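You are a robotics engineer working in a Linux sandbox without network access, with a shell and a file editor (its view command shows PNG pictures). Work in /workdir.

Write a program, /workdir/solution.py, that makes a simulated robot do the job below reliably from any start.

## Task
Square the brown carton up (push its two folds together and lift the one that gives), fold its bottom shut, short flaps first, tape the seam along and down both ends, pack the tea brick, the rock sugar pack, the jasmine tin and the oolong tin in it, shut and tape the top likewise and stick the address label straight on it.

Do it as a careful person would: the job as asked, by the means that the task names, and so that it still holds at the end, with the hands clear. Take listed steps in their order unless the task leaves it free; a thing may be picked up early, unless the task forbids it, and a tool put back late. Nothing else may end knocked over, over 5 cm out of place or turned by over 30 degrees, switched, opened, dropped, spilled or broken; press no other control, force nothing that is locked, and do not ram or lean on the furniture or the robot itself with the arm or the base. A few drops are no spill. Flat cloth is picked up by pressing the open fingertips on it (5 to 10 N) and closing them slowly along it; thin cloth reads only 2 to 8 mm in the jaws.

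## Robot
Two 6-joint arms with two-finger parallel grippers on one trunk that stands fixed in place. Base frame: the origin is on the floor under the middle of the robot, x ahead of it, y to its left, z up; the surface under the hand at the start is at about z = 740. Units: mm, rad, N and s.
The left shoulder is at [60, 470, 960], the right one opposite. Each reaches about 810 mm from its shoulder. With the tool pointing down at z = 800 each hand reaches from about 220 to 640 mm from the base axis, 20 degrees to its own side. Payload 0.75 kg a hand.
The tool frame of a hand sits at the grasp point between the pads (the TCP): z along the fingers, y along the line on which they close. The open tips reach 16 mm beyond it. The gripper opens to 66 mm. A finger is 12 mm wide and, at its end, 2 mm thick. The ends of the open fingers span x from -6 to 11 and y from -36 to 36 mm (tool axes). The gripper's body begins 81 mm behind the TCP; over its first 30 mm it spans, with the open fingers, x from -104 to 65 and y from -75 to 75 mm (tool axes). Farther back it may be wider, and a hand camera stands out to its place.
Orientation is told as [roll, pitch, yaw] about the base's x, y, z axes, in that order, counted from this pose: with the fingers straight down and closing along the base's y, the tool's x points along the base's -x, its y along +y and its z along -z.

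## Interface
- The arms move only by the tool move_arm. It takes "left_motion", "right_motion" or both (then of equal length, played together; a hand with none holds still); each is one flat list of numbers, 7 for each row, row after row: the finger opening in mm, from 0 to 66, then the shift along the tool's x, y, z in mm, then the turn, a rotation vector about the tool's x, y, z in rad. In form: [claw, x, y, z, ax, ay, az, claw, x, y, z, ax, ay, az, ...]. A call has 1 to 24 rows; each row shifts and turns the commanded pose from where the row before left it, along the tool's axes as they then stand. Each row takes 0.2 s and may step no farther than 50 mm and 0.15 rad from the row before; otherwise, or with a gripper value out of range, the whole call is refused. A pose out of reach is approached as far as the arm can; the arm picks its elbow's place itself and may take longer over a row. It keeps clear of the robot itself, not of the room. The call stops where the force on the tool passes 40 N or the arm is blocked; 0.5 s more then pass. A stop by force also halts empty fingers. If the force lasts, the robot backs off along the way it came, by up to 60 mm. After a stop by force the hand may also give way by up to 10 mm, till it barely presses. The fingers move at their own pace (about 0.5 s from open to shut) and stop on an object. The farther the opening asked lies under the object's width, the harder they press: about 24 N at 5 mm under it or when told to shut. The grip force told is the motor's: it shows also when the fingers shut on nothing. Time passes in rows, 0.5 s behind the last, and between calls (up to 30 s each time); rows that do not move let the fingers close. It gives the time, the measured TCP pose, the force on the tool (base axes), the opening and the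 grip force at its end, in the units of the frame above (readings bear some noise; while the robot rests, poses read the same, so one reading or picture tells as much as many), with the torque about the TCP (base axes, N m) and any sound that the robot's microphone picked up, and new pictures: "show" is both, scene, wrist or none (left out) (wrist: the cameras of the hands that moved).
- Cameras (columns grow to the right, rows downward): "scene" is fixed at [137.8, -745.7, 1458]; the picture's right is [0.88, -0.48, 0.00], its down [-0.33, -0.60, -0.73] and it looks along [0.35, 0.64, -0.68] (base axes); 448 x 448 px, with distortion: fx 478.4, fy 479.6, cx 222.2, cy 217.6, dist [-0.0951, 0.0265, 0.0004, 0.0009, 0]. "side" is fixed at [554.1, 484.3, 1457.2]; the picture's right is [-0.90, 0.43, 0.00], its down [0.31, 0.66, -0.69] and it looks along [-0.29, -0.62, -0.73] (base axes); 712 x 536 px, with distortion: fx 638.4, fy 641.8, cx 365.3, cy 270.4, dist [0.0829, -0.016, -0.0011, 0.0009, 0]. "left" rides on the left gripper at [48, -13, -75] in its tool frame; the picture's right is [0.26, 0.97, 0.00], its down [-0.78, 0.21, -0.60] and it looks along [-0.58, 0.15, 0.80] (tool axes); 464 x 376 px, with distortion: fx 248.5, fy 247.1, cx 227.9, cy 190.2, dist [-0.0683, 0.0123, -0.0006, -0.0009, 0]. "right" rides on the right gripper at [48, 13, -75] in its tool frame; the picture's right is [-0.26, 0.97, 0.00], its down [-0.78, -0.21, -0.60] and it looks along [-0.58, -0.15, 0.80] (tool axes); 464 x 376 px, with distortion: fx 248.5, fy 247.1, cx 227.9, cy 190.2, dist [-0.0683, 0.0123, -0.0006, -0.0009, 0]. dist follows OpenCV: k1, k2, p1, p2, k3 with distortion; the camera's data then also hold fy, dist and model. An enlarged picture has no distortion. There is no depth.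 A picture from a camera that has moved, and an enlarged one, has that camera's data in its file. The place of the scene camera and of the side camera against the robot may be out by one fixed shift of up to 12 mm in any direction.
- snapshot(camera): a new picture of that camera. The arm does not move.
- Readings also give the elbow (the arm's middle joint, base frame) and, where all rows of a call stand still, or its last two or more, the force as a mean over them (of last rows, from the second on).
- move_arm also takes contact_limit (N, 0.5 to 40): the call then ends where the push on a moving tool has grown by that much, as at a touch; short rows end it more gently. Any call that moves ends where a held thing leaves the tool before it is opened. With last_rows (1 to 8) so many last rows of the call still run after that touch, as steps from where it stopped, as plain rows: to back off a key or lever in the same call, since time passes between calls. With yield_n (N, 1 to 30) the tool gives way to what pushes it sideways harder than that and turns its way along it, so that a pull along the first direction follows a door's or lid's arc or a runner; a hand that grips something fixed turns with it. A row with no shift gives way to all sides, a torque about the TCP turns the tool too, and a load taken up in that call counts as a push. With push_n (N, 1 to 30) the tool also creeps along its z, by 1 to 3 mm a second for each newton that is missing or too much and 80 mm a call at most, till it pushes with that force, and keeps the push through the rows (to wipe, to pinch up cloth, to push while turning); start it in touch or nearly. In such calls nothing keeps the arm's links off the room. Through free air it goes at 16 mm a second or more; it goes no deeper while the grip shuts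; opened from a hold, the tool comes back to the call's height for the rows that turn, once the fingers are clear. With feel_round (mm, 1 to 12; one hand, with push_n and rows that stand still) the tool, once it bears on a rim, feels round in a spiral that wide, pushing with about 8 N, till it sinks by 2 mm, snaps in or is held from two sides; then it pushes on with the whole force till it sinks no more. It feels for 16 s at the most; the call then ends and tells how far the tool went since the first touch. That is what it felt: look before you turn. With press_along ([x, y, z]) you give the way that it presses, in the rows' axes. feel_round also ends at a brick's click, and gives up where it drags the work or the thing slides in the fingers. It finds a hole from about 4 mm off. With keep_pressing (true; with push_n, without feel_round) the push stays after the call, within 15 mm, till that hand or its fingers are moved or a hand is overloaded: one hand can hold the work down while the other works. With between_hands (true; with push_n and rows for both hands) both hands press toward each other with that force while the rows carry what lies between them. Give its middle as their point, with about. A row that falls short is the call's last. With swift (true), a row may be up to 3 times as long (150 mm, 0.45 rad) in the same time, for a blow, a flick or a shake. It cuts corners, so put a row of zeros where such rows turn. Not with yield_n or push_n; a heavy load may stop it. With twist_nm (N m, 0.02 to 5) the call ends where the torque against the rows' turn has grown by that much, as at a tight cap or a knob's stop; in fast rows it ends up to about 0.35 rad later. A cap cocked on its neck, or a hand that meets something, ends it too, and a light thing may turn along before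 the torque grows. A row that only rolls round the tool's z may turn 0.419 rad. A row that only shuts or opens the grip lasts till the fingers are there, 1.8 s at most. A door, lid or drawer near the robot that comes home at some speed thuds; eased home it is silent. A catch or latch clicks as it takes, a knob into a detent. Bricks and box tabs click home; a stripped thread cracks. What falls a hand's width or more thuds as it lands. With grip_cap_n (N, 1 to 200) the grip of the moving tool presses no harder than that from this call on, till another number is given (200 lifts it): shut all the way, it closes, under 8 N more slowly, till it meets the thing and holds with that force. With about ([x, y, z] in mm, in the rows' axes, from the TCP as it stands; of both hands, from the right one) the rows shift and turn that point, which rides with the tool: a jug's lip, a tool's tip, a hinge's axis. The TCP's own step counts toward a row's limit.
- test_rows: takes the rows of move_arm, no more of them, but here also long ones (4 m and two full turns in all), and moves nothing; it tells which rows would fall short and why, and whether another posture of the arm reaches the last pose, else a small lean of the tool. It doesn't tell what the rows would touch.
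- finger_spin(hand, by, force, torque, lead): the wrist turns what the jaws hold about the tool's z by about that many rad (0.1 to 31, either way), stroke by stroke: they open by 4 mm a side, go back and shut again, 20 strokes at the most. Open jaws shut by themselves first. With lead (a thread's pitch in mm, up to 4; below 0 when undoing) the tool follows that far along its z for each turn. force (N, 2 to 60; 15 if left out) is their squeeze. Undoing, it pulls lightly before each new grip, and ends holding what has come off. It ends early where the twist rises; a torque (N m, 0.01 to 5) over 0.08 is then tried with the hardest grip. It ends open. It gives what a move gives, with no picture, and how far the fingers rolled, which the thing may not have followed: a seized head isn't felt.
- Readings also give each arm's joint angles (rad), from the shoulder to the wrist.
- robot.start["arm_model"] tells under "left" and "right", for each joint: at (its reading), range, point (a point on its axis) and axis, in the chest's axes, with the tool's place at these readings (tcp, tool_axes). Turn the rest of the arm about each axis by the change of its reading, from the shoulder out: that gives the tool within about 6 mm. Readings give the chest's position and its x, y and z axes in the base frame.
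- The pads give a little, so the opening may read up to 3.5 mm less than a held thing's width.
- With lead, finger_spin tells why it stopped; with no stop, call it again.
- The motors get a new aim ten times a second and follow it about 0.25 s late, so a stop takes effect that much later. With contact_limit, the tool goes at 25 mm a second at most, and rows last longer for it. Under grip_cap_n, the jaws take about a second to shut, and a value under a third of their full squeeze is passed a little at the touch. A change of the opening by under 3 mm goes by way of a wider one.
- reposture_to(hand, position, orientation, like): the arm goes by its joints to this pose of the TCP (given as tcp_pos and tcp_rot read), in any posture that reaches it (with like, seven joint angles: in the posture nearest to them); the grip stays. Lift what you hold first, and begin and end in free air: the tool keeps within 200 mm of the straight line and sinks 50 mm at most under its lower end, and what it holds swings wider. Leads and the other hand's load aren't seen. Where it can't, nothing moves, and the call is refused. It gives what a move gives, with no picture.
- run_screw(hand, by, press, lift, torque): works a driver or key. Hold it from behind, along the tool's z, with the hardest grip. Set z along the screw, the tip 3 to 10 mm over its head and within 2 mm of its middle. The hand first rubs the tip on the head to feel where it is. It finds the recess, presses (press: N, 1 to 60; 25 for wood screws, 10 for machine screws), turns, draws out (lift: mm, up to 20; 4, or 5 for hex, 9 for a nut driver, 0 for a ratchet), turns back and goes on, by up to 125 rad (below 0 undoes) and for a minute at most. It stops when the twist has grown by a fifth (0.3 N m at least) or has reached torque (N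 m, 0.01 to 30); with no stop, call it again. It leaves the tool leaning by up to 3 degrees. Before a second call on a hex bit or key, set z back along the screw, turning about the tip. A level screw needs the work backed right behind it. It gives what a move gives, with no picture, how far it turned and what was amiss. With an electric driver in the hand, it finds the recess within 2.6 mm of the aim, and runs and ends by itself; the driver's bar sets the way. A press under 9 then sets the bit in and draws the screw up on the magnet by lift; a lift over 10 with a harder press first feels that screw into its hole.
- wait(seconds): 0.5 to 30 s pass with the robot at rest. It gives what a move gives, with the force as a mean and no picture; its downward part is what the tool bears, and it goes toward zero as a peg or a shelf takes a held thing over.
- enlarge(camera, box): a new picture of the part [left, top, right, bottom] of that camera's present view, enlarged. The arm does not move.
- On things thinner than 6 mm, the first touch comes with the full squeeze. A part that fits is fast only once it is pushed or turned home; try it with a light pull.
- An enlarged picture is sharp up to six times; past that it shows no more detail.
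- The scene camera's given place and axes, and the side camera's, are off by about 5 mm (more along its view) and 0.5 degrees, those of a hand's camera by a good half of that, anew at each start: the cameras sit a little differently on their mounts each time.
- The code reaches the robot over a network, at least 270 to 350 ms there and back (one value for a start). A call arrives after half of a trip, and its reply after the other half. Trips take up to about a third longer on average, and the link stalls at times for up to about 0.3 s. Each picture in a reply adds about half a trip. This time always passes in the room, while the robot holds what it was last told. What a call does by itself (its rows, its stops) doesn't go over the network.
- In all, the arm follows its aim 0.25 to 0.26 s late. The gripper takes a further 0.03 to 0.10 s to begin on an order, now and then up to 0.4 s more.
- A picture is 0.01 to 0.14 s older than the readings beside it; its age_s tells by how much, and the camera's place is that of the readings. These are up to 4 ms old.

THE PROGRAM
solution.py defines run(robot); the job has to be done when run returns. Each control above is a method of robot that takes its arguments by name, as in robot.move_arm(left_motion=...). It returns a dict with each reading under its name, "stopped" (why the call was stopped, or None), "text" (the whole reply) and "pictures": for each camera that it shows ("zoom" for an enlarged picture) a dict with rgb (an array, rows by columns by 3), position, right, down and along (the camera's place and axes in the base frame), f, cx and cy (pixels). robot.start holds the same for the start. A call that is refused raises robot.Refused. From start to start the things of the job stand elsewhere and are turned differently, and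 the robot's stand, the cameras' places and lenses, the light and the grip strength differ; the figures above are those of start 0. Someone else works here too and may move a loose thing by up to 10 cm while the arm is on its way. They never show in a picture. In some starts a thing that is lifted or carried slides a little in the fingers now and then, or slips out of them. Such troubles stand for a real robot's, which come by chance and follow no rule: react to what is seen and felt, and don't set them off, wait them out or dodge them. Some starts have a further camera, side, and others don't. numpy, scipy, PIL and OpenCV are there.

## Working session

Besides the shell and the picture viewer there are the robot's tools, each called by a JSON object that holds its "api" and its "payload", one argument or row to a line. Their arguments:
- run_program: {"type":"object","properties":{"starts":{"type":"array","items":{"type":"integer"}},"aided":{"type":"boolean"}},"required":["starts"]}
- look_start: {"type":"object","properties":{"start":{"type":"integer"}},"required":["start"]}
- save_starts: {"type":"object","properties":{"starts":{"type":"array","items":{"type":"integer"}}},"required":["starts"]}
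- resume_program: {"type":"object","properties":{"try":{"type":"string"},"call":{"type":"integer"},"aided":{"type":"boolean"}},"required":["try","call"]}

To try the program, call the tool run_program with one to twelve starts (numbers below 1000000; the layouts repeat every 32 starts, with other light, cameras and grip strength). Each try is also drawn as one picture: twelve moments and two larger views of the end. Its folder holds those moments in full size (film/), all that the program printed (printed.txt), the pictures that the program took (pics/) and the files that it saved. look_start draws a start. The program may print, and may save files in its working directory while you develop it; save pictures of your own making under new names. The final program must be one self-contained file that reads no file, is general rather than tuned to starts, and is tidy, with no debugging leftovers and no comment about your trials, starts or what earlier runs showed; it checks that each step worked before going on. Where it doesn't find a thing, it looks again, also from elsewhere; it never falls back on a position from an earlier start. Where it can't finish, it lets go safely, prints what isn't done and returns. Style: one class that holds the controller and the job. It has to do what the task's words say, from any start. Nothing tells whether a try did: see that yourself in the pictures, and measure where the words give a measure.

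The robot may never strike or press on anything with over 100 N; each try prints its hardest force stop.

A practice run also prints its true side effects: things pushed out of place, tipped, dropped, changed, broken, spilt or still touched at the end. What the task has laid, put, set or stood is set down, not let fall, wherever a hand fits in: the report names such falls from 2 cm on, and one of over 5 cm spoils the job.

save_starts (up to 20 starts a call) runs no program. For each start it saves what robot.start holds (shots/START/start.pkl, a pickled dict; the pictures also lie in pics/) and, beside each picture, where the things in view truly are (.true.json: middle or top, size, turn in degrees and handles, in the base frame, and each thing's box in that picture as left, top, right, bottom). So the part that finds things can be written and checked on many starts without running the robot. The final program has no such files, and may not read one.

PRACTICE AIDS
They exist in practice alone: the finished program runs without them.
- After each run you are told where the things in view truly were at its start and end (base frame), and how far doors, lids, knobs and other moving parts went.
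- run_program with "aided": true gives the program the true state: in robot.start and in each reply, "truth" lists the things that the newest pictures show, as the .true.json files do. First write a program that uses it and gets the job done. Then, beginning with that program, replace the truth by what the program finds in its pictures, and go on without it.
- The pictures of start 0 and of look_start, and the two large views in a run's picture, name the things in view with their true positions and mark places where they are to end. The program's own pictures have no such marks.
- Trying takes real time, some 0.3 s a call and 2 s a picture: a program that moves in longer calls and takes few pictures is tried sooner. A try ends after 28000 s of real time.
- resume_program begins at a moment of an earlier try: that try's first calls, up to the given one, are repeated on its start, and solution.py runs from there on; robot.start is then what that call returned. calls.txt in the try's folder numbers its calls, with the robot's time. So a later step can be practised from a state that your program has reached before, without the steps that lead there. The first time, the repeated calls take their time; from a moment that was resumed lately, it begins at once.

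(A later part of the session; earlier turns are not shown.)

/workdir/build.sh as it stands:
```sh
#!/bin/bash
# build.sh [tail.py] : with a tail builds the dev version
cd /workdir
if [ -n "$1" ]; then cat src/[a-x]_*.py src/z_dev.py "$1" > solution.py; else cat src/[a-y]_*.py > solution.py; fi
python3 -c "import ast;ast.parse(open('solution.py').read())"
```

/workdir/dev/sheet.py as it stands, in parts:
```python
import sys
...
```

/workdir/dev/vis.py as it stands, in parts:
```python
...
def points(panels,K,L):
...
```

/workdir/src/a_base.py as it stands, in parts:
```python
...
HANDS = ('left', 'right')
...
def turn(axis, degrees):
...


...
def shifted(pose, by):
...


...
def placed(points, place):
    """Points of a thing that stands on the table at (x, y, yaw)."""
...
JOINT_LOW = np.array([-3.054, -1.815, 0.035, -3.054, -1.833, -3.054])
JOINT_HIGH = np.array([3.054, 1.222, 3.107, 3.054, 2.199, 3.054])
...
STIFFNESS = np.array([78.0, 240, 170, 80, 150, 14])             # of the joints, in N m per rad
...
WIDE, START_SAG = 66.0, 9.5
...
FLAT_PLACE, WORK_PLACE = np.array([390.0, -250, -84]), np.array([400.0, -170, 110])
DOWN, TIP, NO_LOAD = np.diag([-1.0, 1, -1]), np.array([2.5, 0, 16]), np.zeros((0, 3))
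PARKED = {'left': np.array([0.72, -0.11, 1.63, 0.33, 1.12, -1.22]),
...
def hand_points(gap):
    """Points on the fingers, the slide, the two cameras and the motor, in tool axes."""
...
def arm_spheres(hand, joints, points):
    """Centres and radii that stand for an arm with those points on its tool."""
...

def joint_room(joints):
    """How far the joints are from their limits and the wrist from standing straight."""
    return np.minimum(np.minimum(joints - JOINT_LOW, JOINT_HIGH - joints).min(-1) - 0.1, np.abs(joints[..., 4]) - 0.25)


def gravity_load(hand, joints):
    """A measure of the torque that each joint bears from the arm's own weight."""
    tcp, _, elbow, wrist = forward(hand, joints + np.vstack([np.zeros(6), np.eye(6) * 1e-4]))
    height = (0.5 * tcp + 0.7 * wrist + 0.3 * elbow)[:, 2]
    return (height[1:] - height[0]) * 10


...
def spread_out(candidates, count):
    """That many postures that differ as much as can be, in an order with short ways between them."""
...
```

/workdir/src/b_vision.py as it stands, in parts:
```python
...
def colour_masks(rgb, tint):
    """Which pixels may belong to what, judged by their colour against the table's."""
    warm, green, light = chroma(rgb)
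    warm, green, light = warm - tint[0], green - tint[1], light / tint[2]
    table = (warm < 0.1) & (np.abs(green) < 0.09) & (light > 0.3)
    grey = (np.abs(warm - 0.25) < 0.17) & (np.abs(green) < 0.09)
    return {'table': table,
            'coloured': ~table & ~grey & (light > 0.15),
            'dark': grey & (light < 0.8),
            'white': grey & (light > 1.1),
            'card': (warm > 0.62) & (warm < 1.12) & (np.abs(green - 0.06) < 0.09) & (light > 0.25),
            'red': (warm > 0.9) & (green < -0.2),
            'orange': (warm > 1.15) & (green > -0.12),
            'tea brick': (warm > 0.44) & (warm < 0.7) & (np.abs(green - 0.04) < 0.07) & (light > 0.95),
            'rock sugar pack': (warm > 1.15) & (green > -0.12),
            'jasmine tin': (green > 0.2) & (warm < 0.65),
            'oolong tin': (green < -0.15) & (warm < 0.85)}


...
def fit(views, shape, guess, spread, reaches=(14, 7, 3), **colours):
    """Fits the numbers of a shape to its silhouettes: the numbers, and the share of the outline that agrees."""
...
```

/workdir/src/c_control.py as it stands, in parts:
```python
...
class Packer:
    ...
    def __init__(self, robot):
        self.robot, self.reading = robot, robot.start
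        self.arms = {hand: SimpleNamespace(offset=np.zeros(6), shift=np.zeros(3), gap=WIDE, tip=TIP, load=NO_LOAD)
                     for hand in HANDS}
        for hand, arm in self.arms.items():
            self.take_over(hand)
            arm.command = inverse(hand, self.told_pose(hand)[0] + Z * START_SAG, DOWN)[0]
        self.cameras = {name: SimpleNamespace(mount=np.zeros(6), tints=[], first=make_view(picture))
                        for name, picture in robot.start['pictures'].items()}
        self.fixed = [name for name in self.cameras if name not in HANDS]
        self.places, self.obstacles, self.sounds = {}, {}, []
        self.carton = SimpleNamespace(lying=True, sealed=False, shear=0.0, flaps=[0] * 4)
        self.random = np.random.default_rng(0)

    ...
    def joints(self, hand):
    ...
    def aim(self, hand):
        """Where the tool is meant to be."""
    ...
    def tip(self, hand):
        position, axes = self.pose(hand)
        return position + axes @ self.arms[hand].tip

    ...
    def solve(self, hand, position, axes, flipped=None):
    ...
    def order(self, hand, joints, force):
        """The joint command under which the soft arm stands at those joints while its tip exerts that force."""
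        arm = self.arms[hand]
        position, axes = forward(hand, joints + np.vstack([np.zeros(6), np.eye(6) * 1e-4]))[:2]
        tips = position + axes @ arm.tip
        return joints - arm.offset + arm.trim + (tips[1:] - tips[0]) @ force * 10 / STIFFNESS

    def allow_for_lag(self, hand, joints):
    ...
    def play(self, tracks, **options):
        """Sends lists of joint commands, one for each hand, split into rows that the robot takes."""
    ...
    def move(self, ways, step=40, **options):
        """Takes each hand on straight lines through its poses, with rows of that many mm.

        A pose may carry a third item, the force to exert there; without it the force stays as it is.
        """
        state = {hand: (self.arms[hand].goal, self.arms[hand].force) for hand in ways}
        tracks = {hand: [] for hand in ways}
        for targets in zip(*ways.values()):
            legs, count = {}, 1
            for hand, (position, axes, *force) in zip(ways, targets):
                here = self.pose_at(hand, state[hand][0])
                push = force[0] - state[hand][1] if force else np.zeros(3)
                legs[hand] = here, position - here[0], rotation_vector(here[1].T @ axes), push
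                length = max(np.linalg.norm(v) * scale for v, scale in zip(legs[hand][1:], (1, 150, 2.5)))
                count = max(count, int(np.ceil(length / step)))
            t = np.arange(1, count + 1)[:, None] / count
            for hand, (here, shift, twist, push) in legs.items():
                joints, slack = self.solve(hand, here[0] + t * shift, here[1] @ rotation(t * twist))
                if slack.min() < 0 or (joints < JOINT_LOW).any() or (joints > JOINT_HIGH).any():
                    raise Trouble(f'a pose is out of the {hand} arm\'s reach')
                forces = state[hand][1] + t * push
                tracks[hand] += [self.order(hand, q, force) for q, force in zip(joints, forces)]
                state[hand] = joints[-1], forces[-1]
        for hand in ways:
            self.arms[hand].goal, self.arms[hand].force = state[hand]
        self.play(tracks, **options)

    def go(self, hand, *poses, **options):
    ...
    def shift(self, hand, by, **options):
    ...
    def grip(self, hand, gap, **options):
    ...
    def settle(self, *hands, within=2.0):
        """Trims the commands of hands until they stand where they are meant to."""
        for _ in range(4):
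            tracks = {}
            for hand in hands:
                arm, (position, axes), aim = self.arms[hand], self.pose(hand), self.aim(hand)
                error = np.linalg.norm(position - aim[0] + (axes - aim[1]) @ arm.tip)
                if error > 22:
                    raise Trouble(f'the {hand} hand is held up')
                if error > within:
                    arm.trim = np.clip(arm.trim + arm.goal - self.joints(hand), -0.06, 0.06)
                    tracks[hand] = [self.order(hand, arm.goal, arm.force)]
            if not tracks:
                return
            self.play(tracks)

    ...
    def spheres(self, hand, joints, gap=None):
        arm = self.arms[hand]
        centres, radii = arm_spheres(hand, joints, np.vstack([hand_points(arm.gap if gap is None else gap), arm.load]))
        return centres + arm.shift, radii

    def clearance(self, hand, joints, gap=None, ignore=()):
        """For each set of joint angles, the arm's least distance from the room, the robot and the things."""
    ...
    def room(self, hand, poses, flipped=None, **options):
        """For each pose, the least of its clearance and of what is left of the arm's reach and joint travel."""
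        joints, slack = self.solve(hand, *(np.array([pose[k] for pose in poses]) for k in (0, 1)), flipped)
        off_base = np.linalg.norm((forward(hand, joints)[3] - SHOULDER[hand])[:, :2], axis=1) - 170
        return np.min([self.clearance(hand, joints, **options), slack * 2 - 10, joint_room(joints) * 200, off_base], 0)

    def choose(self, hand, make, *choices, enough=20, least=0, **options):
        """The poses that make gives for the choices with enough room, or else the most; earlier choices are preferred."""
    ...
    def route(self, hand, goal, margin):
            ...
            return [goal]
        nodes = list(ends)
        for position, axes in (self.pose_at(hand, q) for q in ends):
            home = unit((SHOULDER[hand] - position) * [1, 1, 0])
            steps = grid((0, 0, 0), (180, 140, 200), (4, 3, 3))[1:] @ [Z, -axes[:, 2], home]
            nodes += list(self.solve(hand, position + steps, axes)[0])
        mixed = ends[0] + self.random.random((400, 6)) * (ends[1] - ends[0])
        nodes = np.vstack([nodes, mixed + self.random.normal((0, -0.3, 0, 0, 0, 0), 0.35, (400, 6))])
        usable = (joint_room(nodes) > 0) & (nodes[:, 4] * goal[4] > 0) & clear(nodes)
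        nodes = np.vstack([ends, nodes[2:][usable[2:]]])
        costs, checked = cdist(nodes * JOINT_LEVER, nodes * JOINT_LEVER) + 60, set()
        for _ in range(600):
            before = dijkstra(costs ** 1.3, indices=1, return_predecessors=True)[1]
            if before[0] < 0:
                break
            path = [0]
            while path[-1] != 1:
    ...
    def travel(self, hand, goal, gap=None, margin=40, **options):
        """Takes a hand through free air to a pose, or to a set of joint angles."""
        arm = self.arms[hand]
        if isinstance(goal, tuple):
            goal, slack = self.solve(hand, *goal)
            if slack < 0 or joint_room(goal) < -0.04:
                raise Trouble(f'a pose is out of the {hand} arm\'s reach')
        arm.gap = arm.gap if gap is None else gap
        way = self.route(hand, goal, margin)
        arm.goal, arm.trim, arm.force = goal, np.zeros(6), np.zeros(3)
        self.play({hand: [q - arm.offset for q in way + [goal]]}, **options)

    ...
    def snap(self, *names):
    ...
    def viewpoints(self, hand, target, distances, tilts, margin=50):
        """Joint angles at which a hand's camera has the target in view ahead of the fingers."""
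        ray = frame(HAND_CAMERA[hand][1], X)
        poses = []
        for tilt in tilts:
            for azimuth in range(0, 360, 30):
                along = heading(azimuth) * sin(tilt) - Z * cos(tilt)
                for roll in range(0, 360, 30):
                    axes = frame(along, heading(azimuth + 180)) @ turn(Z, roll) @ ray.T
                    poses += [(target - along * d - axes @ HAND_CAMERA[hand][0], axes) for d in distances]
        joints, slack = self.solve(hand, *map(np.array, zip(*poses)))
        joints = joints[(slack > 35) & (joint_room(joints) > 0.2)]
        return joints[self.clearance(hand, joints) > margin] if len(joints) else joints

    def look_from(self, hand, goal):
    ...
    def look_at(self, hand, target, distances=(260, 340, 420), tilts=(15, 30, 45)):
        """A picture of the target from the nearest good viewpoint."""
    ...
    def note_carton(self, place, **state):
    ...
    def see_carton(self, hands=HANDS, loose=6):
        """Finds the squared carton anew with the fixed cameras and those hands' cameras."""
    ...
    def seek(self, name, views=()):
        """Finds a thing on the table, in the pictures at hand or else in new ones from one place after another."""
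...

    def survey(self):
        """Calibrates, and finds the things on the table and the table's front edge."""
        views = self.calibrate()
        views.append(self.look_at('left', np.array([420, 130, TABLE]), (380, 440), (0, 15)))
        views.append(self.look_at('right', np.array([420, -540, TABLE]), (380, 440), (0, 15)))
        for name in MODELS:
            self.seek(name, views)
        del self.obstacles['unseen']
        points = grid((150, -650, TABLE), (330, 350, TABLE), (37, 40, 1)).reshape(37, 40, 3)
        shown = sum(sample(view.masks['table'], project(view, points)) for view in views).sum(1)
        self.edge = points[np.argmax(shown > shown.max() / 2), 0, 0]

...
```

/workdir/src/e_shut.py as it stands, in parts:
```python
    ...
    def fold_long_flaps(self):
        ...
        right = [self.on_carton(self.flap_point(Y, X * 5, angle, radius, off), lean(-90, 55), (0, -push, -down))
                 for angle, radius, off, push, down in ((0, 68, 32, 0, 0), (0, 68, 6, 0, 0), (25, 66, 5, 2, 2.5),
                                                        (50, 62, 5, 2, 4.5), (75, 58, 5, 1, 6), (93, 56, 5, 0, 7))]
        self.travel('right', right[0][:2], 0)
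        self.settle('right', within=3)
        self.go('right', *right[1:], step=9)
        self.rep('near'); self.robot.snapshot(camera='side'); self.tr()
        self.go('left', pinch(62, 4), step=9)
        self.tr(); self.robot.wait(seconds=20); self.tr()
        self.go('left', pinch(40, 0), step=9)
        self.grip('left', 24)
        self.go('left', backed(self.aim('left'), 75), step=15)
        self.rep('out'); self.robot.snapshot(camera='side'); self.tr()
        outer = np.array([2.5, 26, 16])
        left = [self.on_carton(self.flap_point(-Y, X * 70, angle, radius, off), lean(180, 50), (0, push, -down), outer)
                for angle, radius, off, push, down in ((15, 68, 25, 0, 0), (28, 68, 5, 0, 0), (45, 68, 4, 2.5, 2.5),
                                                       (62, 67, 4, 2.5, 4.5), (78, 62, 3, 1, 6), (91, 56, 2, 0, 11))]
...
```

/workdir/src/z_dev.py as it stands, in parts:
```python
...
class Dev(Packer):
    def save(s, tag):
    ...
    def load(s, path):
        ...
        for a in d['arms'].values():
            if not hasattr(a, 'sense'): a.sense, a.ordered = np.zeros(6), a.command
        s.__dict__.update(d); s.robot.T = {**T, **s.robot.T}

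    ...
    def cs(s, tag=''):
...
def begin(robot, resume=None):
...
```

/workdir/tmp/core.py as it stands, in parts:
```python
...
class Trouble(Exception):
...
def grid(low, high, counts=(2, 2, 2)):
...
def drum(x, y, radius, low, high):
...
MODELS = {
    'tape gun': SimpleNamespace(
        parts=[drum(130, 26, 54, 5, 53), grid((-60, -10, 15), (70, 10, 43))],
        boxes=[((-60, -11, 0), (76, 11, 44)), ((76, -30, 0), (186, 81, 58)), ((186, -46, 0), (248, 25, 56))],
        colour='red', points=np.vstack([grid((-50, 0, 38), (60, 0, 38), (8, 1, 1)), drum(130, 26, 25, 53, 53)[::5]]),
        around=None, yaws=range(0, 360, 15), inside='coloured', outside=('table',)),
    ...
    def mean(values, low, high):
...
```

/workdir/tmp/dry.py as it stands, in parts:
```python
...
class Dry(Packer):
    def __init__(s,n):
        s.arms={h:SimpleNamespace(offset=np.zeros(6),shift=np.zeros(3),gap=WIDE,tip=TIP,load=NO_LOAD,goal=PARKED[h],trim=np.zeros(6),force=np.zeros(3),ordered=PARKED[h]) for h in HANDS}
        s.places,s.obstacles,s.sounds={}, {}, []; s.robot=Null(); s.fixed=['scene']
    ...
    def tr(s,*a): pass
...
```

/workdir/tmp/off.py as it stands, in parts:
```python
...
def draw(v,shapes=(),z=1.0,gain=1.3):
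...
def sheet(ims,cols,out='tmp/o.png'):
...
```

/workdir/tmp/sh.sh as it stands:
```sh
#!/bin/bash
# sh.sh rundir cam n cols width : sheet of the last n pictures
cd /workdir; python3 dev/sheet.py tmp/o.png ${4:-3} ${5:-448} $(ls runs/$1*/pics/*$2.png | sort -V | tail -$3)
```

```bash
cd /workdir; for n in 044 048; do echo "#### $n"; cut -c1-200 runs/${n}_start7/printed.txt | head -50; done; ls runs/044_start7/pics | tail -20
```

```text
#### 044
183 (-135, 880, 185) [0.2, -0.5, 17.3] [5.6, 1.8, -6.9] [ 6. -9. 41.] [  6.   0. -19.] 44.2 21.8   carton ([357.0, -225.0, 871.0], -28.0, 90) BB=90.3 FB=88.5 FT=4.5 LB=90 LT=0.9 LW=88.6 RB=90 RW=88.6
   grip [45.9  9.7 -2.1] rot [-0.4  1.5  0.1] roller a,n,z [-132.6    0.4  861.8]
184 (-110, 880, 185) [0.4, -0.2, 17.7] [9.4, -1.6, -5.7] [ 6. -9. 41.] [ 11. -12. -16.] 44.2 21.8   carton ([357.0, -225.0, 871.0], -28.0, 90) BB=90.3 FB=88.5 FT=4.5 LB=90 LT=0.9 LW=88.6 RB=90 RW=88.6
   grip [45.7  9.8 -2.4] rot [-0.   1.5  0.5] roller a,n,z [-124.4   -5.   862.8]
185 (-110, 915, 185) [0.3, 0.2, 18.0] [4.1, -1.1, -8.1] [ 6. -9. 41.] [ 11. -11. -23.] 44.2 21.8   carton ([356.0, -225.0, 871.0], -28.0, 90) BB=90.3 FB=88.5 FT=4.5 LB=90 LT=0.9 LW=88.6 RB=90 RW=88.6
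   grip [45.8  9.7 -2.5] rot [-2.8  1.4  1.5] roller a,n,z [-126.1   -8.8  890.1]
186 (-110, 950, 185) [0.2, 1.6, 18.1] [2.8, -1.2, -6.1] [ 6. -9. 41.] [  9.  -6. -19.] 44.2 21.8   carton ([357.0, -225.0, 871.0], -28.0, 90) BB=90.3 FB=88.5 FT=4.4 LB=90 LT=0.9 LW=88.6 RB=90 RW=88.6
   grip [44.6 10.1 -2.6] rot [-2.9  1.1  1.4] roller a,n,z [-119.2   -6.   928.9]
187 (-98, 955, 180) [0.4, 0.4, 17.8] [6.4, 0.6, -3.5] [ 6. -9. 41.] [  6.   2. -16.] 44.2 21.8   carton ([357.0, -225.0, 871.0], -28.0, 90) BB=90.3 FB=88.5 FT=4.4 LB=90 LT=0.9 LW=88.6 RB=90 RW=88.6
   grip [44.8  9.7 -2.7] rot [1.6 1.4 0.9] roller a,n,z [-100.3    2.7  937.3]
188 (-70, 935, 165) [-0.2, 0.0, 17.0] [4.9, 0.8, 2.7] [ 6. -9. 41.] [ 5. -1.  1.] 44.2 21.8   carton ([357.0, -225.0, 871.0], -28.0, 90) BB=90.3 FB=88.6 FT=4.3 LB=90 LT=0.9 LW=88.6 RB=90 RW=88.6
   grip [49.   8.8 -2.7] rot [-1.2  1.6  0.6] roller a,n,z [-76.1   2.8 937.6]
189 (-10, 930, 150) [-0.8, 0.1, 18.2] [4.4, 1.8, 0.9] [ 6. -9. 41.] [4. 1. 0.] 44.2 21.8   carton ([357.0, -225.0, 871.0], -28.0, 90) BB=90.3 FB=88.7 FT=4.3 LB=90 LT=0.9 LW=88.6 RB=90 RW=88.6
   grip [52.4  5.7 -3.2] rot [0.1 2.2 0.5] roller a,n,z [-16.6   6.5 937.3]
192 left off [1.7, -4.6, -1.6] [3.5, 1.1, 1.3] [ 1. -1. -5.] [4. 1. 0.] 44.2 21.8   carton ([357.0, -225.0, 871.0], -28.0, 90) BB=90.3 BW=91.4 FB=88.8 LB=90 LT=0.9 LW=88.6 RB=90 RW=88.6
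193 (40, 928, 140) [1.7, -3.4, -1.2] [0.4, 2.3, 0.2] [-0. -0. -6.] [ 3.  2. -2.] 44.2 21.8   carton ([357.0, -224.0, 871.0], -28.0, 90) BB=90.2 BW=91.4 FB=88.8 FT=3.4 LB=89.9 LT=0.9 LW=88.6 RB=89.9 RW
   grip [53.6  2.6 -3.5] rot [-0.3  2.3  0.8] roller a,n,z [ 33.3   5.8 937.6]
194 (100, 928, 130) [2.0, -3.7, -2.3] [0.2, -3.4, -0.3] [-0.  0. -6.] [ 2. -2. -5.] 44.2 21.8   carton ([358.0, -223.0, 871.0], -28.0, 90) BB=90.2 BW=91.4 FB=88.8 FT=2.5 LB=89.9 LT=0.9 LW=88.6 RB=89.9
   grip [52.9 -0.6 -3.6] rot [0.6 2.2 0.6] roller a,n,z [ 92.    1.2 937.2]
#### 048
199 (118, 926, 112) F [-2. -3.  1.] rot [-1. -1.  2.] roller [106.  -2. 937.] phi 108 [357.0, -223.0, 871.0] heard: rip
200 (124, 922, 100) F [-1. -2. -1.] rot [-0. -1.  1.] roller [123.  -3. 926.] phi 99 [357.0, -223.0, 871.0]
201 (120, 912, 95) F [ 2. -1. -1.] rot [ 1. -2. -1.] roller [126.  -3. 910.] phi 96 [357.0, -223.0, 871.0] heard: rip
202 (112, 900, 95) F [ 5.  0. -1.] rot [ 1. -2. -1.] roller [126.  -2. 902.] phi 96 [357.0, -223.0, 871.0] heard: rip
203 (110, 885, 98) F [ 6.  0. -1.] rot [ 2. -3. -1.] roller [124.   0. 887.] phi 99 [358.0, -224.0, 871.0]
204 (110, 870, 102) F [ 5.  0. -1.] rot [ 1. -3. -1.] roller [125.  -1. 871.] phi 103 [358.0, -224.0, 871.0] heard: rip
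205 (110, 855, 106) F [ 5.  1. -1.] rot [ 1. -3. -1.] roller [125.  -2. 855.] phi 107 [358.0, -224.0, 871.0]
207 (110, 855, 120) F [ 6.  4. -8.] rot [ 1. -3. -2.] roller [126.  -7. 844.] phi 121 [358.0, -224.0, 871.0]
208 (160, 865, 125) F [-0.  1. -8.] rot [ 1. -3. -2.] roller [158. -13. 847.] phi 126 [358.0, -224.0, 871.0]
209 (200, 900, 140) F [ 0. -0. -8.] rot [ 0. -3. -2.] roller [199. -15. 881.] phi 141 [358.0, -224.0, 871.0]
210 (220, 980, 150) F [ 0. -0. -9.] rot [ 2. -3. -2.] roller [225. -14. 958.] phi 150 [358.0, -224.0, 871.0] heard: snap
233_right.json
233_right.png
233_scene.json
233_scene.png
234_scene.json
234_scene.png
241_zoom.json
241_zoom.png
243_scene.json
243_scene.png
246_zoom.json
246_zoom.png
```

```bash
cd /workdir; ls runs/048_start7/pics | tail -12; ls runs/043_start7/pics | tail -12; python3 dev/sheet.py tmp/o.png 3 500 $(ls runs/043_start7/pics/*zoom.png | tail -1) $(ls runs/043_start7/pics/*right.png | tail -1) $(ls runs/044_start7/pics/*zoom.png | tail -2) $(ls runs/048_start7/pics/*zoom.png | tail -1) $(ls runs/048_start7/pics/*left.png | tail -1)
```

```text
263_zoom.json
263_zoom.png
269_left.json
269_left.png
269_scene.json
269_scene.png
225_scene.json
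225_scene.png
231_scene.json
231_scene.png
232_right.json
232_right.png
232_scene.json
232_scene.png
233_left.json
233_left.png
234_zoom.json
234_zoom.png
```

View /workdir/tmp/o.png

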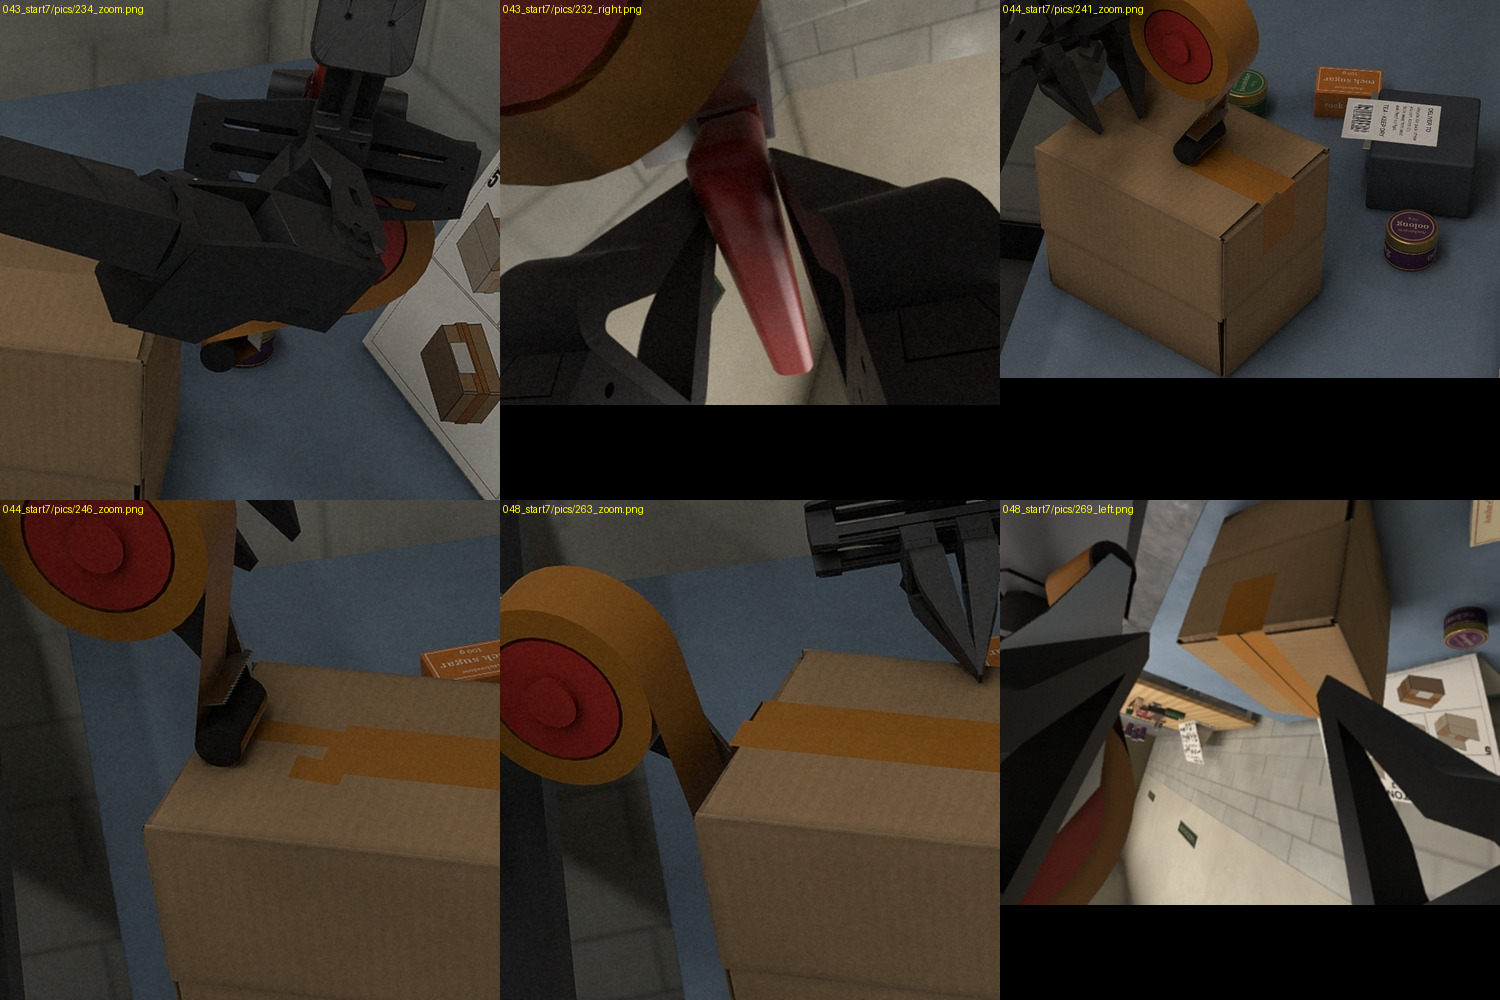

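```bash
cd /workdir; python3 - <<'E'
s=open('/workdir/src/c_control.py').read()
s=s.replace("""        self.arms = {hand: SimpleNamespace(offset=np.zeros(6), shift=np.zeros(3), gap=WIDE, tip=TIP, load=NO_LOAD)
                     for hand in HANDS}
""","""        self.arms = {hand: SimpleNamespace(offset=np.zeros(6), shift=np.zeros(3), gap=WIDE, load=EMPTY)
                     for hand in HANDS}
""")
s=s.replace("return position + axes @ self.arms[hand].tip","return position + axes @ self.arms[hand].load.tip")
s=s.replace("""        tips = position + axes @ arm.tip
        return joints - arm.offset + arm.trim + (tips[1:] - tips[0]) @ force * 10 / STIFFNESS
""","""        work = (position + axes @ arm.load.tip) @ force + (position + axes @ arm.load.middle)[:, 2] * arm.load.weight
        return joints - arm.offset + arm.trim + (work[1:] - work[0]) * 10 / STIFFNESS
""")
s=s.replace("(axes - aim[1]) @ arm.tip)","(axes - aim[1]) @ arm.load.tip)")
s=s.replace("""        centres, radii = arm_spheres(hand, joints, np.vstack([hand_points(arm.gap if gap is None else gap), arm.load]))
""","""        points = np.vstack([hand_points(arm.gap if gap is None else gap), arm.load.points])
        centres, radii = arm_spheres(hand, joints, points)
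""")
s=s.replace("self.play({hand: [q - arm.offset for q in way + [goal]]}, **options)","self.play({hand: [self.order(hand, q, arm.force) for q in way + [goal]]}, **options)")
s=s.replace('''    def survey(self):''','''    def see(self, name, hand):
        """Looks at a thing from close by, and finds it again if it has been moved."""
        middle = placed(MODELS[name].points.mean(0), self.places[name])
        self.seek(name, [self.look_at(hand, middle), *self.snap(*self.fixed)])
        return self.places[name]

    def survey(self):''')
open('/workdir/src/c_control.py','w').write(s)
s=open('/workdir/src/a_base.py').read()
s=s.replace("DOWN, TIP, NO_LOAD = np.diag([-1.0, 1, -1]), np.array([2.5, 0, 16]), np.zeros((0, 3))","""DOWN, TIP = np.diag([-1.0, 1, -1]), np.array([2.5, 0, 16])
EMPTY = SimpleNamespace(name=None, points=np.zeros((0, 3)), tip=TIP, middle=TIP, weight=0.0)    # a hand's load""")
open('/workdir/src/a_base.py','w').write(s)
s=open('/workdir/src/z_dev.py').read()
s=s.replace("            if not hasattr(a, 'sense'): a.sense, a.ordered = np.zeros(6), a.command\n","            if not hasattr(a.load, 'weight'): a.load = EMPTY\n")
open('/workdir/src/z_dev.py','w').write(s)
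s=open('/workdir/tmp/dry.py').read()
s=s.replace("tip=TIP,load=NO_LOAD","load=EMPTY")
open('/workdir/tmp/dry.py','w').write(s)
s=open('/workdir/src/e_shut.py').read()
s=s.replace("self.tr(); self.robot.wait(seconds=20); self.tr()","self.robot.wait(seconds=10)")
open('/workdir/src/e_shut.py','w').write(s)
E
cat > tmp/run.py <<'E'

@guarded
def run(robot):
    j=begin(robot,(77,20,'longs'))
    p=j.aim('left'); j.robot.wait(seconds=10)
    j.go('left',(*shifted(p,Z*20),Z*0),shifted(p,Z*70),step=10)
    j.note_carton(j.places['carton'],flaps=[88,88,52,52]); j.see_carton(); j.cs(); j.save('shut')
    P=j.see('tape gun','right'); print(P, j.robot.T['red tape gun'])
    V=[]
    for k in range(3):
        C=j.viewpoints('right',placed(np.array([90,10,30]),P),(200,),(0,25,50)); V.append(j.look_from('right',spread_out(C,3)[k]))
    G=turn(Z,P[2]); pose=(placed(np.array([45,0,25]),P),G@np.diag([1.,-1,-1]))
    print(j.solve('right',*pose))
    j.travel('right',shifted(pose,Z*70),WIDE); j.settle('right'); V+=j.snap('right'); j.go('right',pose,step=12); j.settle('right'); print(j.grip('right',0)); V+=j.snap('right')
    j.shift('right',Z*60); V+=j.snap('right'); print(j.robot.T['red tape gun'])
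    pickle.dump((P,V),open('gun.pkl','wb'))
E
./build.sh tmp/run.py
```

```text
(no output)
```

{"api": "resume_program", "payload": {
  "try": "077_start20",
  "call": 168,
  "aided": true
}}

```text
start 20: the program ran to its end; ended at 435 s after 17 calls; force stops 0; side effects: none; picture: runs/079_start20/film.png
truly, at the start (base frame, mm): tea brick middle [459.0, 28.0, 753.0], turned 38.0 degrees; brown carton inside top [494.0, -162.0, 823.0], turned -119.0 degrees; rock sugar pack middle [338.0, 165.0, 758.0], turned -128.0 degrees; jasmine tin middle [342.0, -2.0, 760.0], turned -118.0 degrees; oolong tin middle [432.0, 221.0, 760.0], turned 81.0 degrees; address label middle [606.0, 90.0, 815.0], turned -127.0 degrees; brown carton back bottom flap middle [376.0, -279.0, 751.0], turned to 0.0 degrees (shut 90.0, open 0.0); brown carton front bottom flap middle [453.0, -140.0, 742.0], turned to 0.0 degrees (shut 90.0, open 0.0); brown carton left bottom flap middle [471.0, -115.0, 748.0], turned to 0.0 degrees (shut 90.0, open 0.0); brown carton right bottom flap middle [364.0, -308.0, 745.0], turned to -0.0 degrees (shut 90.0, open 0.0); brown carton back wall middle [456.0, -324.0, 751.0], turned to 178.0 degrees (shut 90.0, open 0.0); brown carton left wall middle [548.0, -157.0, 748.0], turned to 2.0 degrees (shut 90.0, open 0.0); brown carton right wall middle [441.0, -350.0, 745.0], turned to 2.0 degrees (shut 90.0, open 0.0); brown carton back top flap middle [535.0, -368.0, 751.0], turned to 0.0 degrees (shut 90.0, open 0.0); brown carton front top flap middle [613.0, -228.0, 742.0], turned to 0.0 degrees (shut 90.0, open 0.0); brown carton left top flap middle [624.0, -200.0, 748.0], turned to 0.0 degrees (shut 90.0, open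 0.0)
truly, at the end (base frame, mm): brown carton middle [323.0, -200.0, 871.0], turned -74.0 degrees; tea brick middle [459.0, 28.0, 753.0], turned 38.0 degrees; brown carton inside top [401.0, -177.0, 916.0], turned -74.0 degrees; rock sugar pack middle [338.0, 165.0, 758.0], turned -128.0 degrees; jasmine tin middle [342.0, -2.0, 760.0], turned -118.0 degrees; oolong tin middle [432.0, 221.0, 760.0], turned 81.0 degrees; address label middle [606.0, 90.0, 815.0], turned -127.0 degrees; red tape gun middle [514.0, -591.0, 769.0], turned -12.0 degrees; brown carton right wall middle [433.0, -285.0, 871.0], turned to 89.5 degrees (shut 90.0, open 0.0); brown carton right top flap middle [433.0, -285.0, 784.0], turned to -0.0 degrees (shut 90.0, open 0.0); brown carton right bottom flap middle [422.0, -246.0, 920.0], turned to 87.6 degrees (shut 90.0, open 0.0); brown carton left bottom flap middle [381.0, -110.0, 920.0], turned to 87.6 degrees (shut 90.0, open 0.0); brown carton left wall middle [370.0, -71.0, 871.0], turned to 89.5 degrees (shut 90.0, open 0.0); brown carton front top flap middle [324.0, -200.0, 780.0], turned to 1.7 degrees (shut 90.0, open 0.0); brown carton front bottom flap middle [354.0, -191.0, 947.0], turned to 52.5 degrees (shut 90.0, open 0.0); brown carton back bottom flap middle [449.0, -165.0, 947.0], turned to 52.4 degrees (shut 90.0, open 0.0)
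truly, parts that move: brown carton back bottom flap turns from 90 (shut) to 0 (open) degrees: 0 at the start, 0 to 90.3 on the way, 52.4 at the end; brown carton front bottom flap turns from 90 (shut) to 0 (open) degrees: 0 at the start, 0 to 90.3 on the way, 52.5 at the end; brown carton left bottom flap turns from 90 (shut) to 0 (open) degrees: 0 at the start, 0 to 90 on the way, 87.6 at the end; brown carton right bottom flap turns from 90 (shut) to 0 (open) degrees: -0 at the start, -0 to 90 on the way, 87.6 at the end; brown carton back wall turns from 90 (shut) to 0 (open) degrees: 178 at the start, 90.5 to 178 on the way, 90.5 at the end; brown carton left wall turns from 90 (shut) to 0 (open) degrees: 2 at the start, 2 to 89.5 on the way, 89.5 at the end; brown carton right wall turns from 90 (shut) to 0 (open) degrees: 2 at the start, 2 to 89.5 on the way, 89.5 at the end; brown carton back top flap turns from 90 (shut) to 0 (open) degrees: 0 at the start, 0 to 0 on the way, 0 at the end
176  seen [ 397.5 -177.7  106.6    0.6   87.2   89.2   52.4   53. ] agree 0.68 true-seen [ 4.  -0.3]
        off(a,y,yaw) -1 -4 -1 z 871 tilt 90 BB=52 FB=52 FT=2 LB=88 LW=90 RB=88
[shut call 176 t 404 cpu 2]
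[ 415.7 -587.3  348.5] {'name': 'red tape gun', 'centre': [514.0, -591.0, 769.0], 'size': [307.0, 125.0, 58.0], 'yaw': -12.0, 'tilt': 0, 'foot_top_z': [740.0, 798.0], 'handles': [[419.0, -589.0, 769.0]]}
(array([-0.3,  0.6,  1.8,  0. ,  0.8,  3. ]), np.float64(178.76000280245518))
Traceback (most recent call last):
  File "solution.py", line 1328, in run
    f(robot)
    ~^^^^^^^
  File "solution.py", line 1346, in run
    j.travel('right',shifted(pose,Z*70),WIDE); j.settle('right'); V+=j.snap('right'); j.go('right',pose,step=12); j.settle('right'); print(j.grip('right',0)); V+=j.snap('right')
    ~~~~~~~~^^^^^^^^^^^^^^^^^^^^^^^^^^^^^^^^^
  File "solution.py", line 791, in travel
    raise Trouble(f'a pose is out of the {hand} arm\'s reach')
<run_path>.Trouble: a pose is out of the right arm's reach
```

```bash
cd /workdir; python3 - <<'E'
s=open('/workdir/src/c_control.py').read()
s=s.replace("if slack.min() < 0 or (joints < JOINT_LOW).any() or (joints > JOINT_HIGH).any():","if slack.min() < 0 or to_limits(joints - self.arms[hand].offset).min() < 0:")
s=s.replace("""        return np.min([self.clearance(hand, joints, **options), slack * 2 - 10, joint_room(joints) * 200, off_base], 0)
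""","""        travel = joint_room(joints - self.arms[hand].offset)
        return np.min([self.clearance(hand, joints, **options), slack * 2 - 10, travel * 200, off_base], 0)
""")
s=s.replace("usable = (joint_room(nodes) > 0) &","usable = (joint_room(nodes) > 0.05) &")
s=s.replace("if slack < 0 or joint_room(goal) < -0.04:","if slack < 0 or joint_room(goal - arm.offset) < -0.03:")
s=s.replace("(joint_room(joints) > 0.2)]","(joint_room(joints) > 0.25)]")
open('/workdir/src/c_control.py','w').write(s)
s=open('/workdir/src/a_base.py').read()
old=s[s.index("def joint_room"):s.index("def gravity_load")]
s=s.replace(old,'''def to_limits(joints):
    return np.minimum(joints - JOINT_LOW, JOINT_HIGH - joints).min(-1)


def joint_room(joints):
    """How far the joints are from their limits and the wrist from standing straight."""
    return np.minimum(to_limits(joints) - 0.04, np.abs(joints[..., 4]) - 0.22)


''')
open('/workdir/src/a_base.py','w').write(s)
E
cat > tmp/run.py <<'E'

@guarded
def run(robot):
    j=begin(robot,(79,20,'shut'))
    P=j.see('tape gun','right')
    V=[]
    for k in range(3):
        C=j.viewpoints('right',placed(np.array([90,10,30]),P),(200,),(0,25,50)); V.append(j.look_from('right',spread_out(C,3)[k]))
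    def plan(skew):
        pose=(placed(np.array([45,0,25]),P),turn(Z,P[2]+skew)@np.diag([1.,-1,-1])); return [shifted(pose,Z*70),pose]
    way=j.choose('right',plan,(0,3,-3,6,-6,9,-9),enough=6,ignore=('tape gun','table')); print(j.left_room[:2])
    j.travel('right',way[0],WIDE); j.settle('right'); V+=j.snap('right'); j.go('right',way[1],step=12); j.settle('right'); print(j.grip('right',0)); V+=j.snap('right'); print(j.robot.T['red tape gun'], j.pose('right'))
    j.shift('right',Z*60); V+=j.snap('right'); print(j.robot.T['red tape gun'])
    pickle.dump((P,V,j.arms['right']),open('gun.pkl','wb'))
E
./build.sh tmp/run.py
```

```text
(no output)
```

{"api": "resume_program", "payload": {
  "try": "079_start20",
  "call": 176,
  "aided": true
}}

```text
start 20: the program ran to its end; ended at 445 s after 19 calls; force stops 0; side effects: parcel gun is still touched; picture: runs/080_start20/film.png
truly, at the start (base frame, mm): tea brick middle [459.0, 28.0, 753.0], turned 38.0 degrees; brown carton inside top [494.0, -162.0, 823.0], turned -119.0 degrees; rock sugar pack middle [338.0, 165.0, 758.0], turned -128.0 degrees; jasmine tin middle [342.0, -2.0, 760.0], turned -118.0 degrees; oolong tin middle [432.0, 221.0, 760.0], turned 81.0 degrees; address label middle [606.0, 90.0, 815.0], turned -127.0 degrees; brown carton back bottom flap middle [376.0, -279.0, 751.0], turned to 0.0 degrees (shut 90.0, open 0.0); brown carton front bottom flap middle [453.0, -140.0, 742.0], turned to 0.0 degrees (shut 90.0, open 0.0); brown carton left bottom flap middle [471.0, -115.0, 748.0], turned to 0.0 degrees (shut 90.0, open 0.0); brown carton right bottom flap middle [364.0, -308.0, 745.0], turned to -0.0 degrees (shut 90.0, open 0.0); brown carton back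 wall middle [456.0, -324.0, 751.0], turned to 178.0 degrees (shut 90.0, open 0.0); brown carton left wall middle [548.0, -157.0, 748.0], turned to 2.0 degrees (shut 90.0, open 0.0); brown carton right wall middle [441.0, -350.0, 745.0], turned to 2.0 degrees (shut 90.0, open 0.0); brown carton back top flap middle [535.0, -368.0, 751.0], turned to 0.0 degrees (shut 90.0, open 0.0); brown carton front top flap middle [613.0, -228.0, 742.0], turned to 0.0 degrees (shut 90.0, open 0.0); brown carton left top flap middle [624.0, -200.0, 748.0], turned to 0.0 degrees (shut 90.0, open 0.0)
truly, at the end (base frame, mm): brown carton middle [323.0, -200.0, 871.0], turned -74.0 degrees; tea brick middle [459.0, 28.0, 753.0], turned 38.0 degrees; brown carton inside top [401.0, -177.0, 916.0], turned -74.0 degrees; rock sugar pack middle [338.0, 165.0, 758.0], turned -128.0 degrees; jasmine tin middle [342.0, -2.0, 760.0], turned -118.0 degrees; oolong tin middle [432.0, 221.0, 760.0], turned 81.0 degrees; address label middle [606.0, 90.0, 815.0], turned -127.0 degrees; red tape gun middle [516.0, -589.0, 812.0], turned -8.0 degrees; brown carton right top flap middle [433.0, -285.0, 784.0], turned to -0.0 degrees (shut 90.0, open 0.0); brown carton right wall middle [433.0, -285.0, 871.0], turned to 89.5 degrees (shut 90.0, open 0.0); brown carton left bottom flap middle [381.0, -110.0, 920.0], turned to 87.6 degrees (shut 90.0, open 0.0); brown carton left wall middle [370.0, -71.0, 871.0], turned to 89.5 degrees (shut 90.0, open 0.0); brown carton right bottom flap middle [422.0, -246.0, 920.0], turned to 87.6 degrees (shut 90.0, open 0.0); brown carton back bottom flap middle [449.0, -165.0, 947.0], turned to 52.4 degrees (shut 90.0, open 0.0); brown carton front bottom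 flap middle [354.0, -191.0, 947.0], turned to 52.5 degrees (shut 90.0, open 0.0); brown carton left top flap middle [370.0, -71.0, 784.0], turned to 0.0 degrees (shut 90.0, open 0.0)
truly, parts that move: brown carton back bottom flap turns from 90 (shut) to 0 (open) degrees: 0 at the start, 0 to 90.3 on the way, 52.4 at the end; brown carton front bottom flap turns from 90 (shut) to 0 (open) degrees: 0 at the start, 0 to 90.3 on the way, 52.5 at the end; brown carton left bottom flap turns from 90 (shut) to 0 (open) degrees: 0 at the start, 0 to 90 on the way, 87.6 at the end; brown carton right bottom flap turns from 90 (shut) to 0 (open) degrees: -0 at the start, -0 to 90 on the way, 87.6 at the end; brown carton back wall turns from 90 (shut) to 0 (open) degrees: 178 at the start, 90.5 to 178 on the way, 90.5 at the end; brown carton left wall turns from 90 (shut) to 0 (open) degrees: 2 at the start, 2 to 89.5 on the way, 89.5 at the end; brown carton right wall turns from 90 (shut) to 0 (open) degrees: 2 at the start, 2 to 89.5 on the way, 89.5 at the end; brown carton back top flap turns from 90 (shut) to 0 (open) degrees: 0 at the start, 0 to 1.1 on the way, 1.1 at the end
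(np.float64(11.405016645834028), [3])
22.4
{'name': 'red tape gun', 'centre': [515.0, -590.0, 769.0], 'size': [307.0, 125.0, 58.0], 'yaw': -12.0, 'tilt': 0, 'foot_top_z': [740.0, 798.0], 'handles': [[420.0, -588.0, 769.0]]} (array([ 461. , -599. ,  763.7]), array([[ 1. , -0.1,  0. ],
       [-0.1, -1. ,  0. ],
       [ 0. , -0. , -1. ]]))
{'name': 'red tape gun', 'centre': [516.0, -589.0, 812.0], 'size': [307.0, 125.0, 58.0], 'yaw': -8.0, 'tilt': 18, 'foot_top_z': [737.0, 886.0], 'handles': [[425.0, -594.0, 840.0]]}
```

```bash
cd /workdir; tmp/sh.sh 080 right 6 3 560
```

```text
(no output)
```

View /workdir/tmp/o.png

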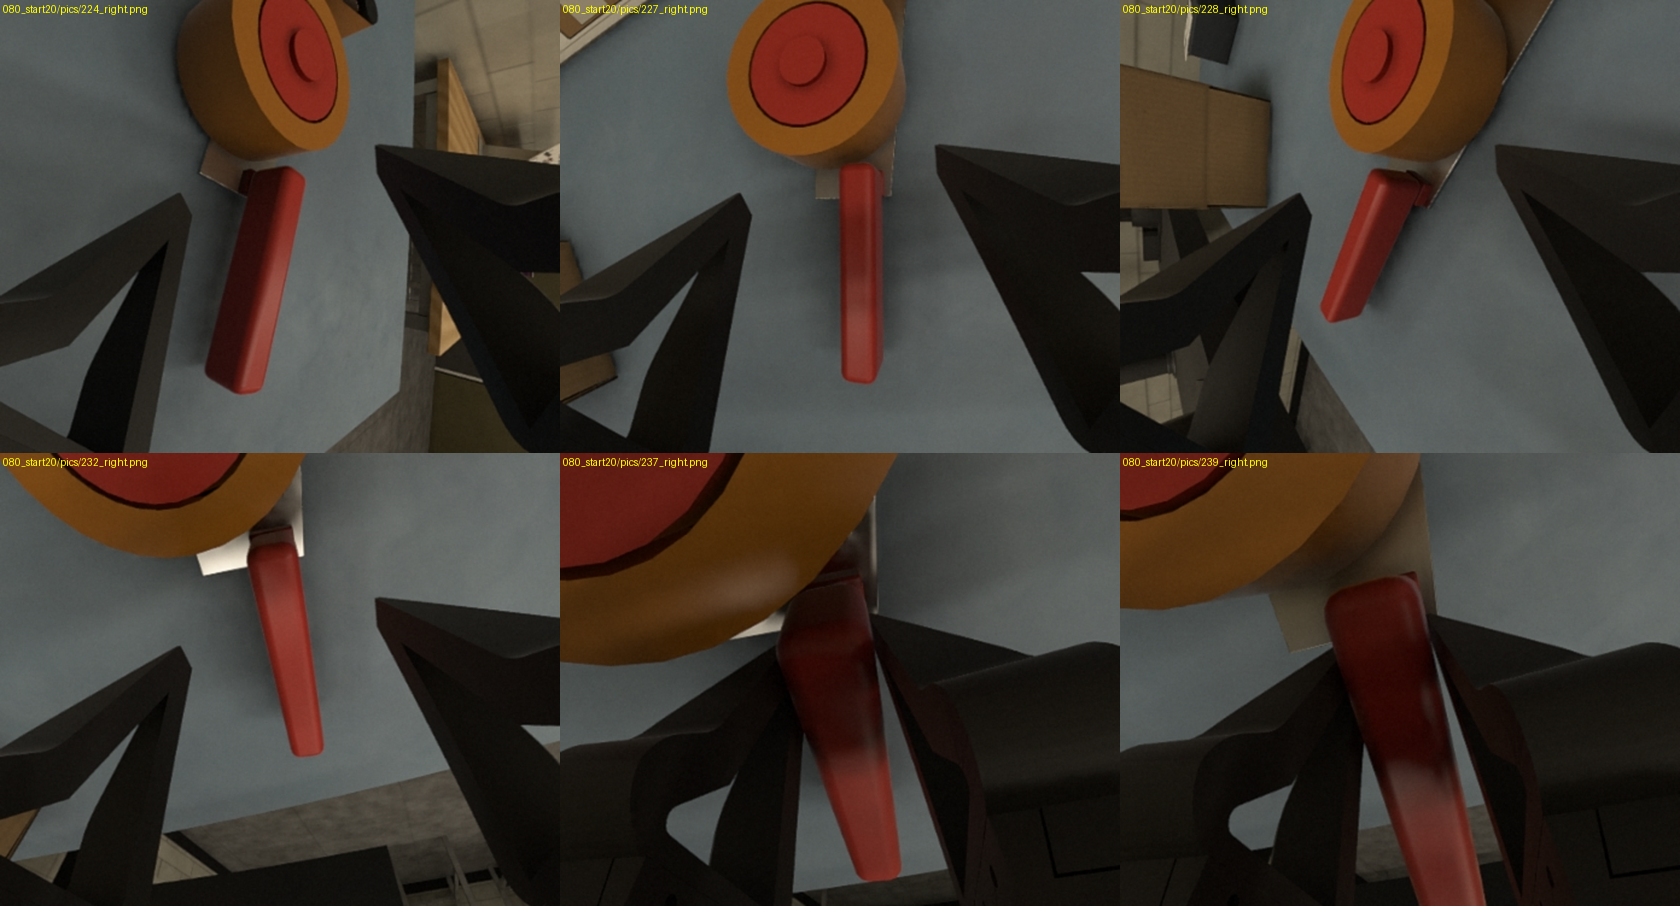

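```bash
cd /workdir; python3 - <<'E'
s=open('/workdir/src/b_vision.py').read()
s=s.replace("""    return {'table': table,
""","""    red = (warm > 0.7) & (green < -0.2)
    return {'table': table,
""").replace("""            'red': (warm > 0.9) & (green < -0.2),
""","""            'red': red,
            'not red': ~red,
""")
open('/workdir/src/b_vision.py','w').write(s)
E
cat > tmp/g1.py <<'E'
from off import *
P,V,arm=pickle.load(open('runs/080_start20/gun.pkl','rb')); j=load(79,20,'shut')
for v in V: v.masks=colour_masks(v.rgb,np.median(j.cameras['right'].tints,0))
def shape(v):
    return [placed(p,v) for p in (drum(130,26,v[3],v[4]-1,v[4]),grid((v[5],-v[7],v[8]),(v[6],v[7],v[9])))]
r,a=fit(V[:4],shape,np.r_[P,35,53,-60,68,10,15,43],(5,5,3,3,3,5,5,2,4,4),(8,4,2,1.5),inside='red',outside=('not red',)); print(r,a)
ims=[draw(v,[shape(r)]) for v in V]+[np.dstack([v.masks['red'],v.masks['orange'],v.masks['table']]).astype(np.uint8)*255 for v in V[3:]]
sheet(ims,3)
E
python3 tmp/g1.py; python3 -c "
import pickle
d=pickle.load(open('/workdir/runs/076_start20/st_shorts.pkl','rb'))[2]; print(d['text'][:1500])"
```

```text
[ 412.2 -589.4  348.9   36.9   53.2  -54.6   71.5   10.    14.1   41.9] 0.9594320486815415
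clock: 313.0
left_tcp_pos: [356.1, -50.2, 1014.7]
left_tcp_rot: [0.017, -0.902, -1.274]
left_force: [3.4, -7.1, 0.0]
left_moment: [-0.01, -0.03, 0.05]
left_finger_gap: 0.0
left_grasp_force: 21.4
left_joint angles: [0.984, 0.346, 0.0, 1.506, 0.494, 0.452, -0.634]
left_elbow: [146.9, 338.9, 1222.0]
right_tcp_pos: [378.9, -194.6, 916.5]
right_tcp_rot: [-0.033, 0.03, -3.056]
right_force: [0.7, -1.8, 4.2]
right_moment: [-0.02, 0.01, 0.09]
right_finger_gap: 66.0
right_grasp_force: 0.0
right_joint angles: [0.709, 0.267, 0.0, 1.707, 0.009, 1.124, -2.524]
right_elbow: [163.9, -381.1, 1233.9]
left joints allow a turn about the tool's z of: [2.443, -3.665]
chest position: [-0.0, -0.1, 959.9]
chest axes: [[1.0, 0.0, 0.0], [0.0, 1.0, 0.0], [0.0, 0.0, 1.0]]
```

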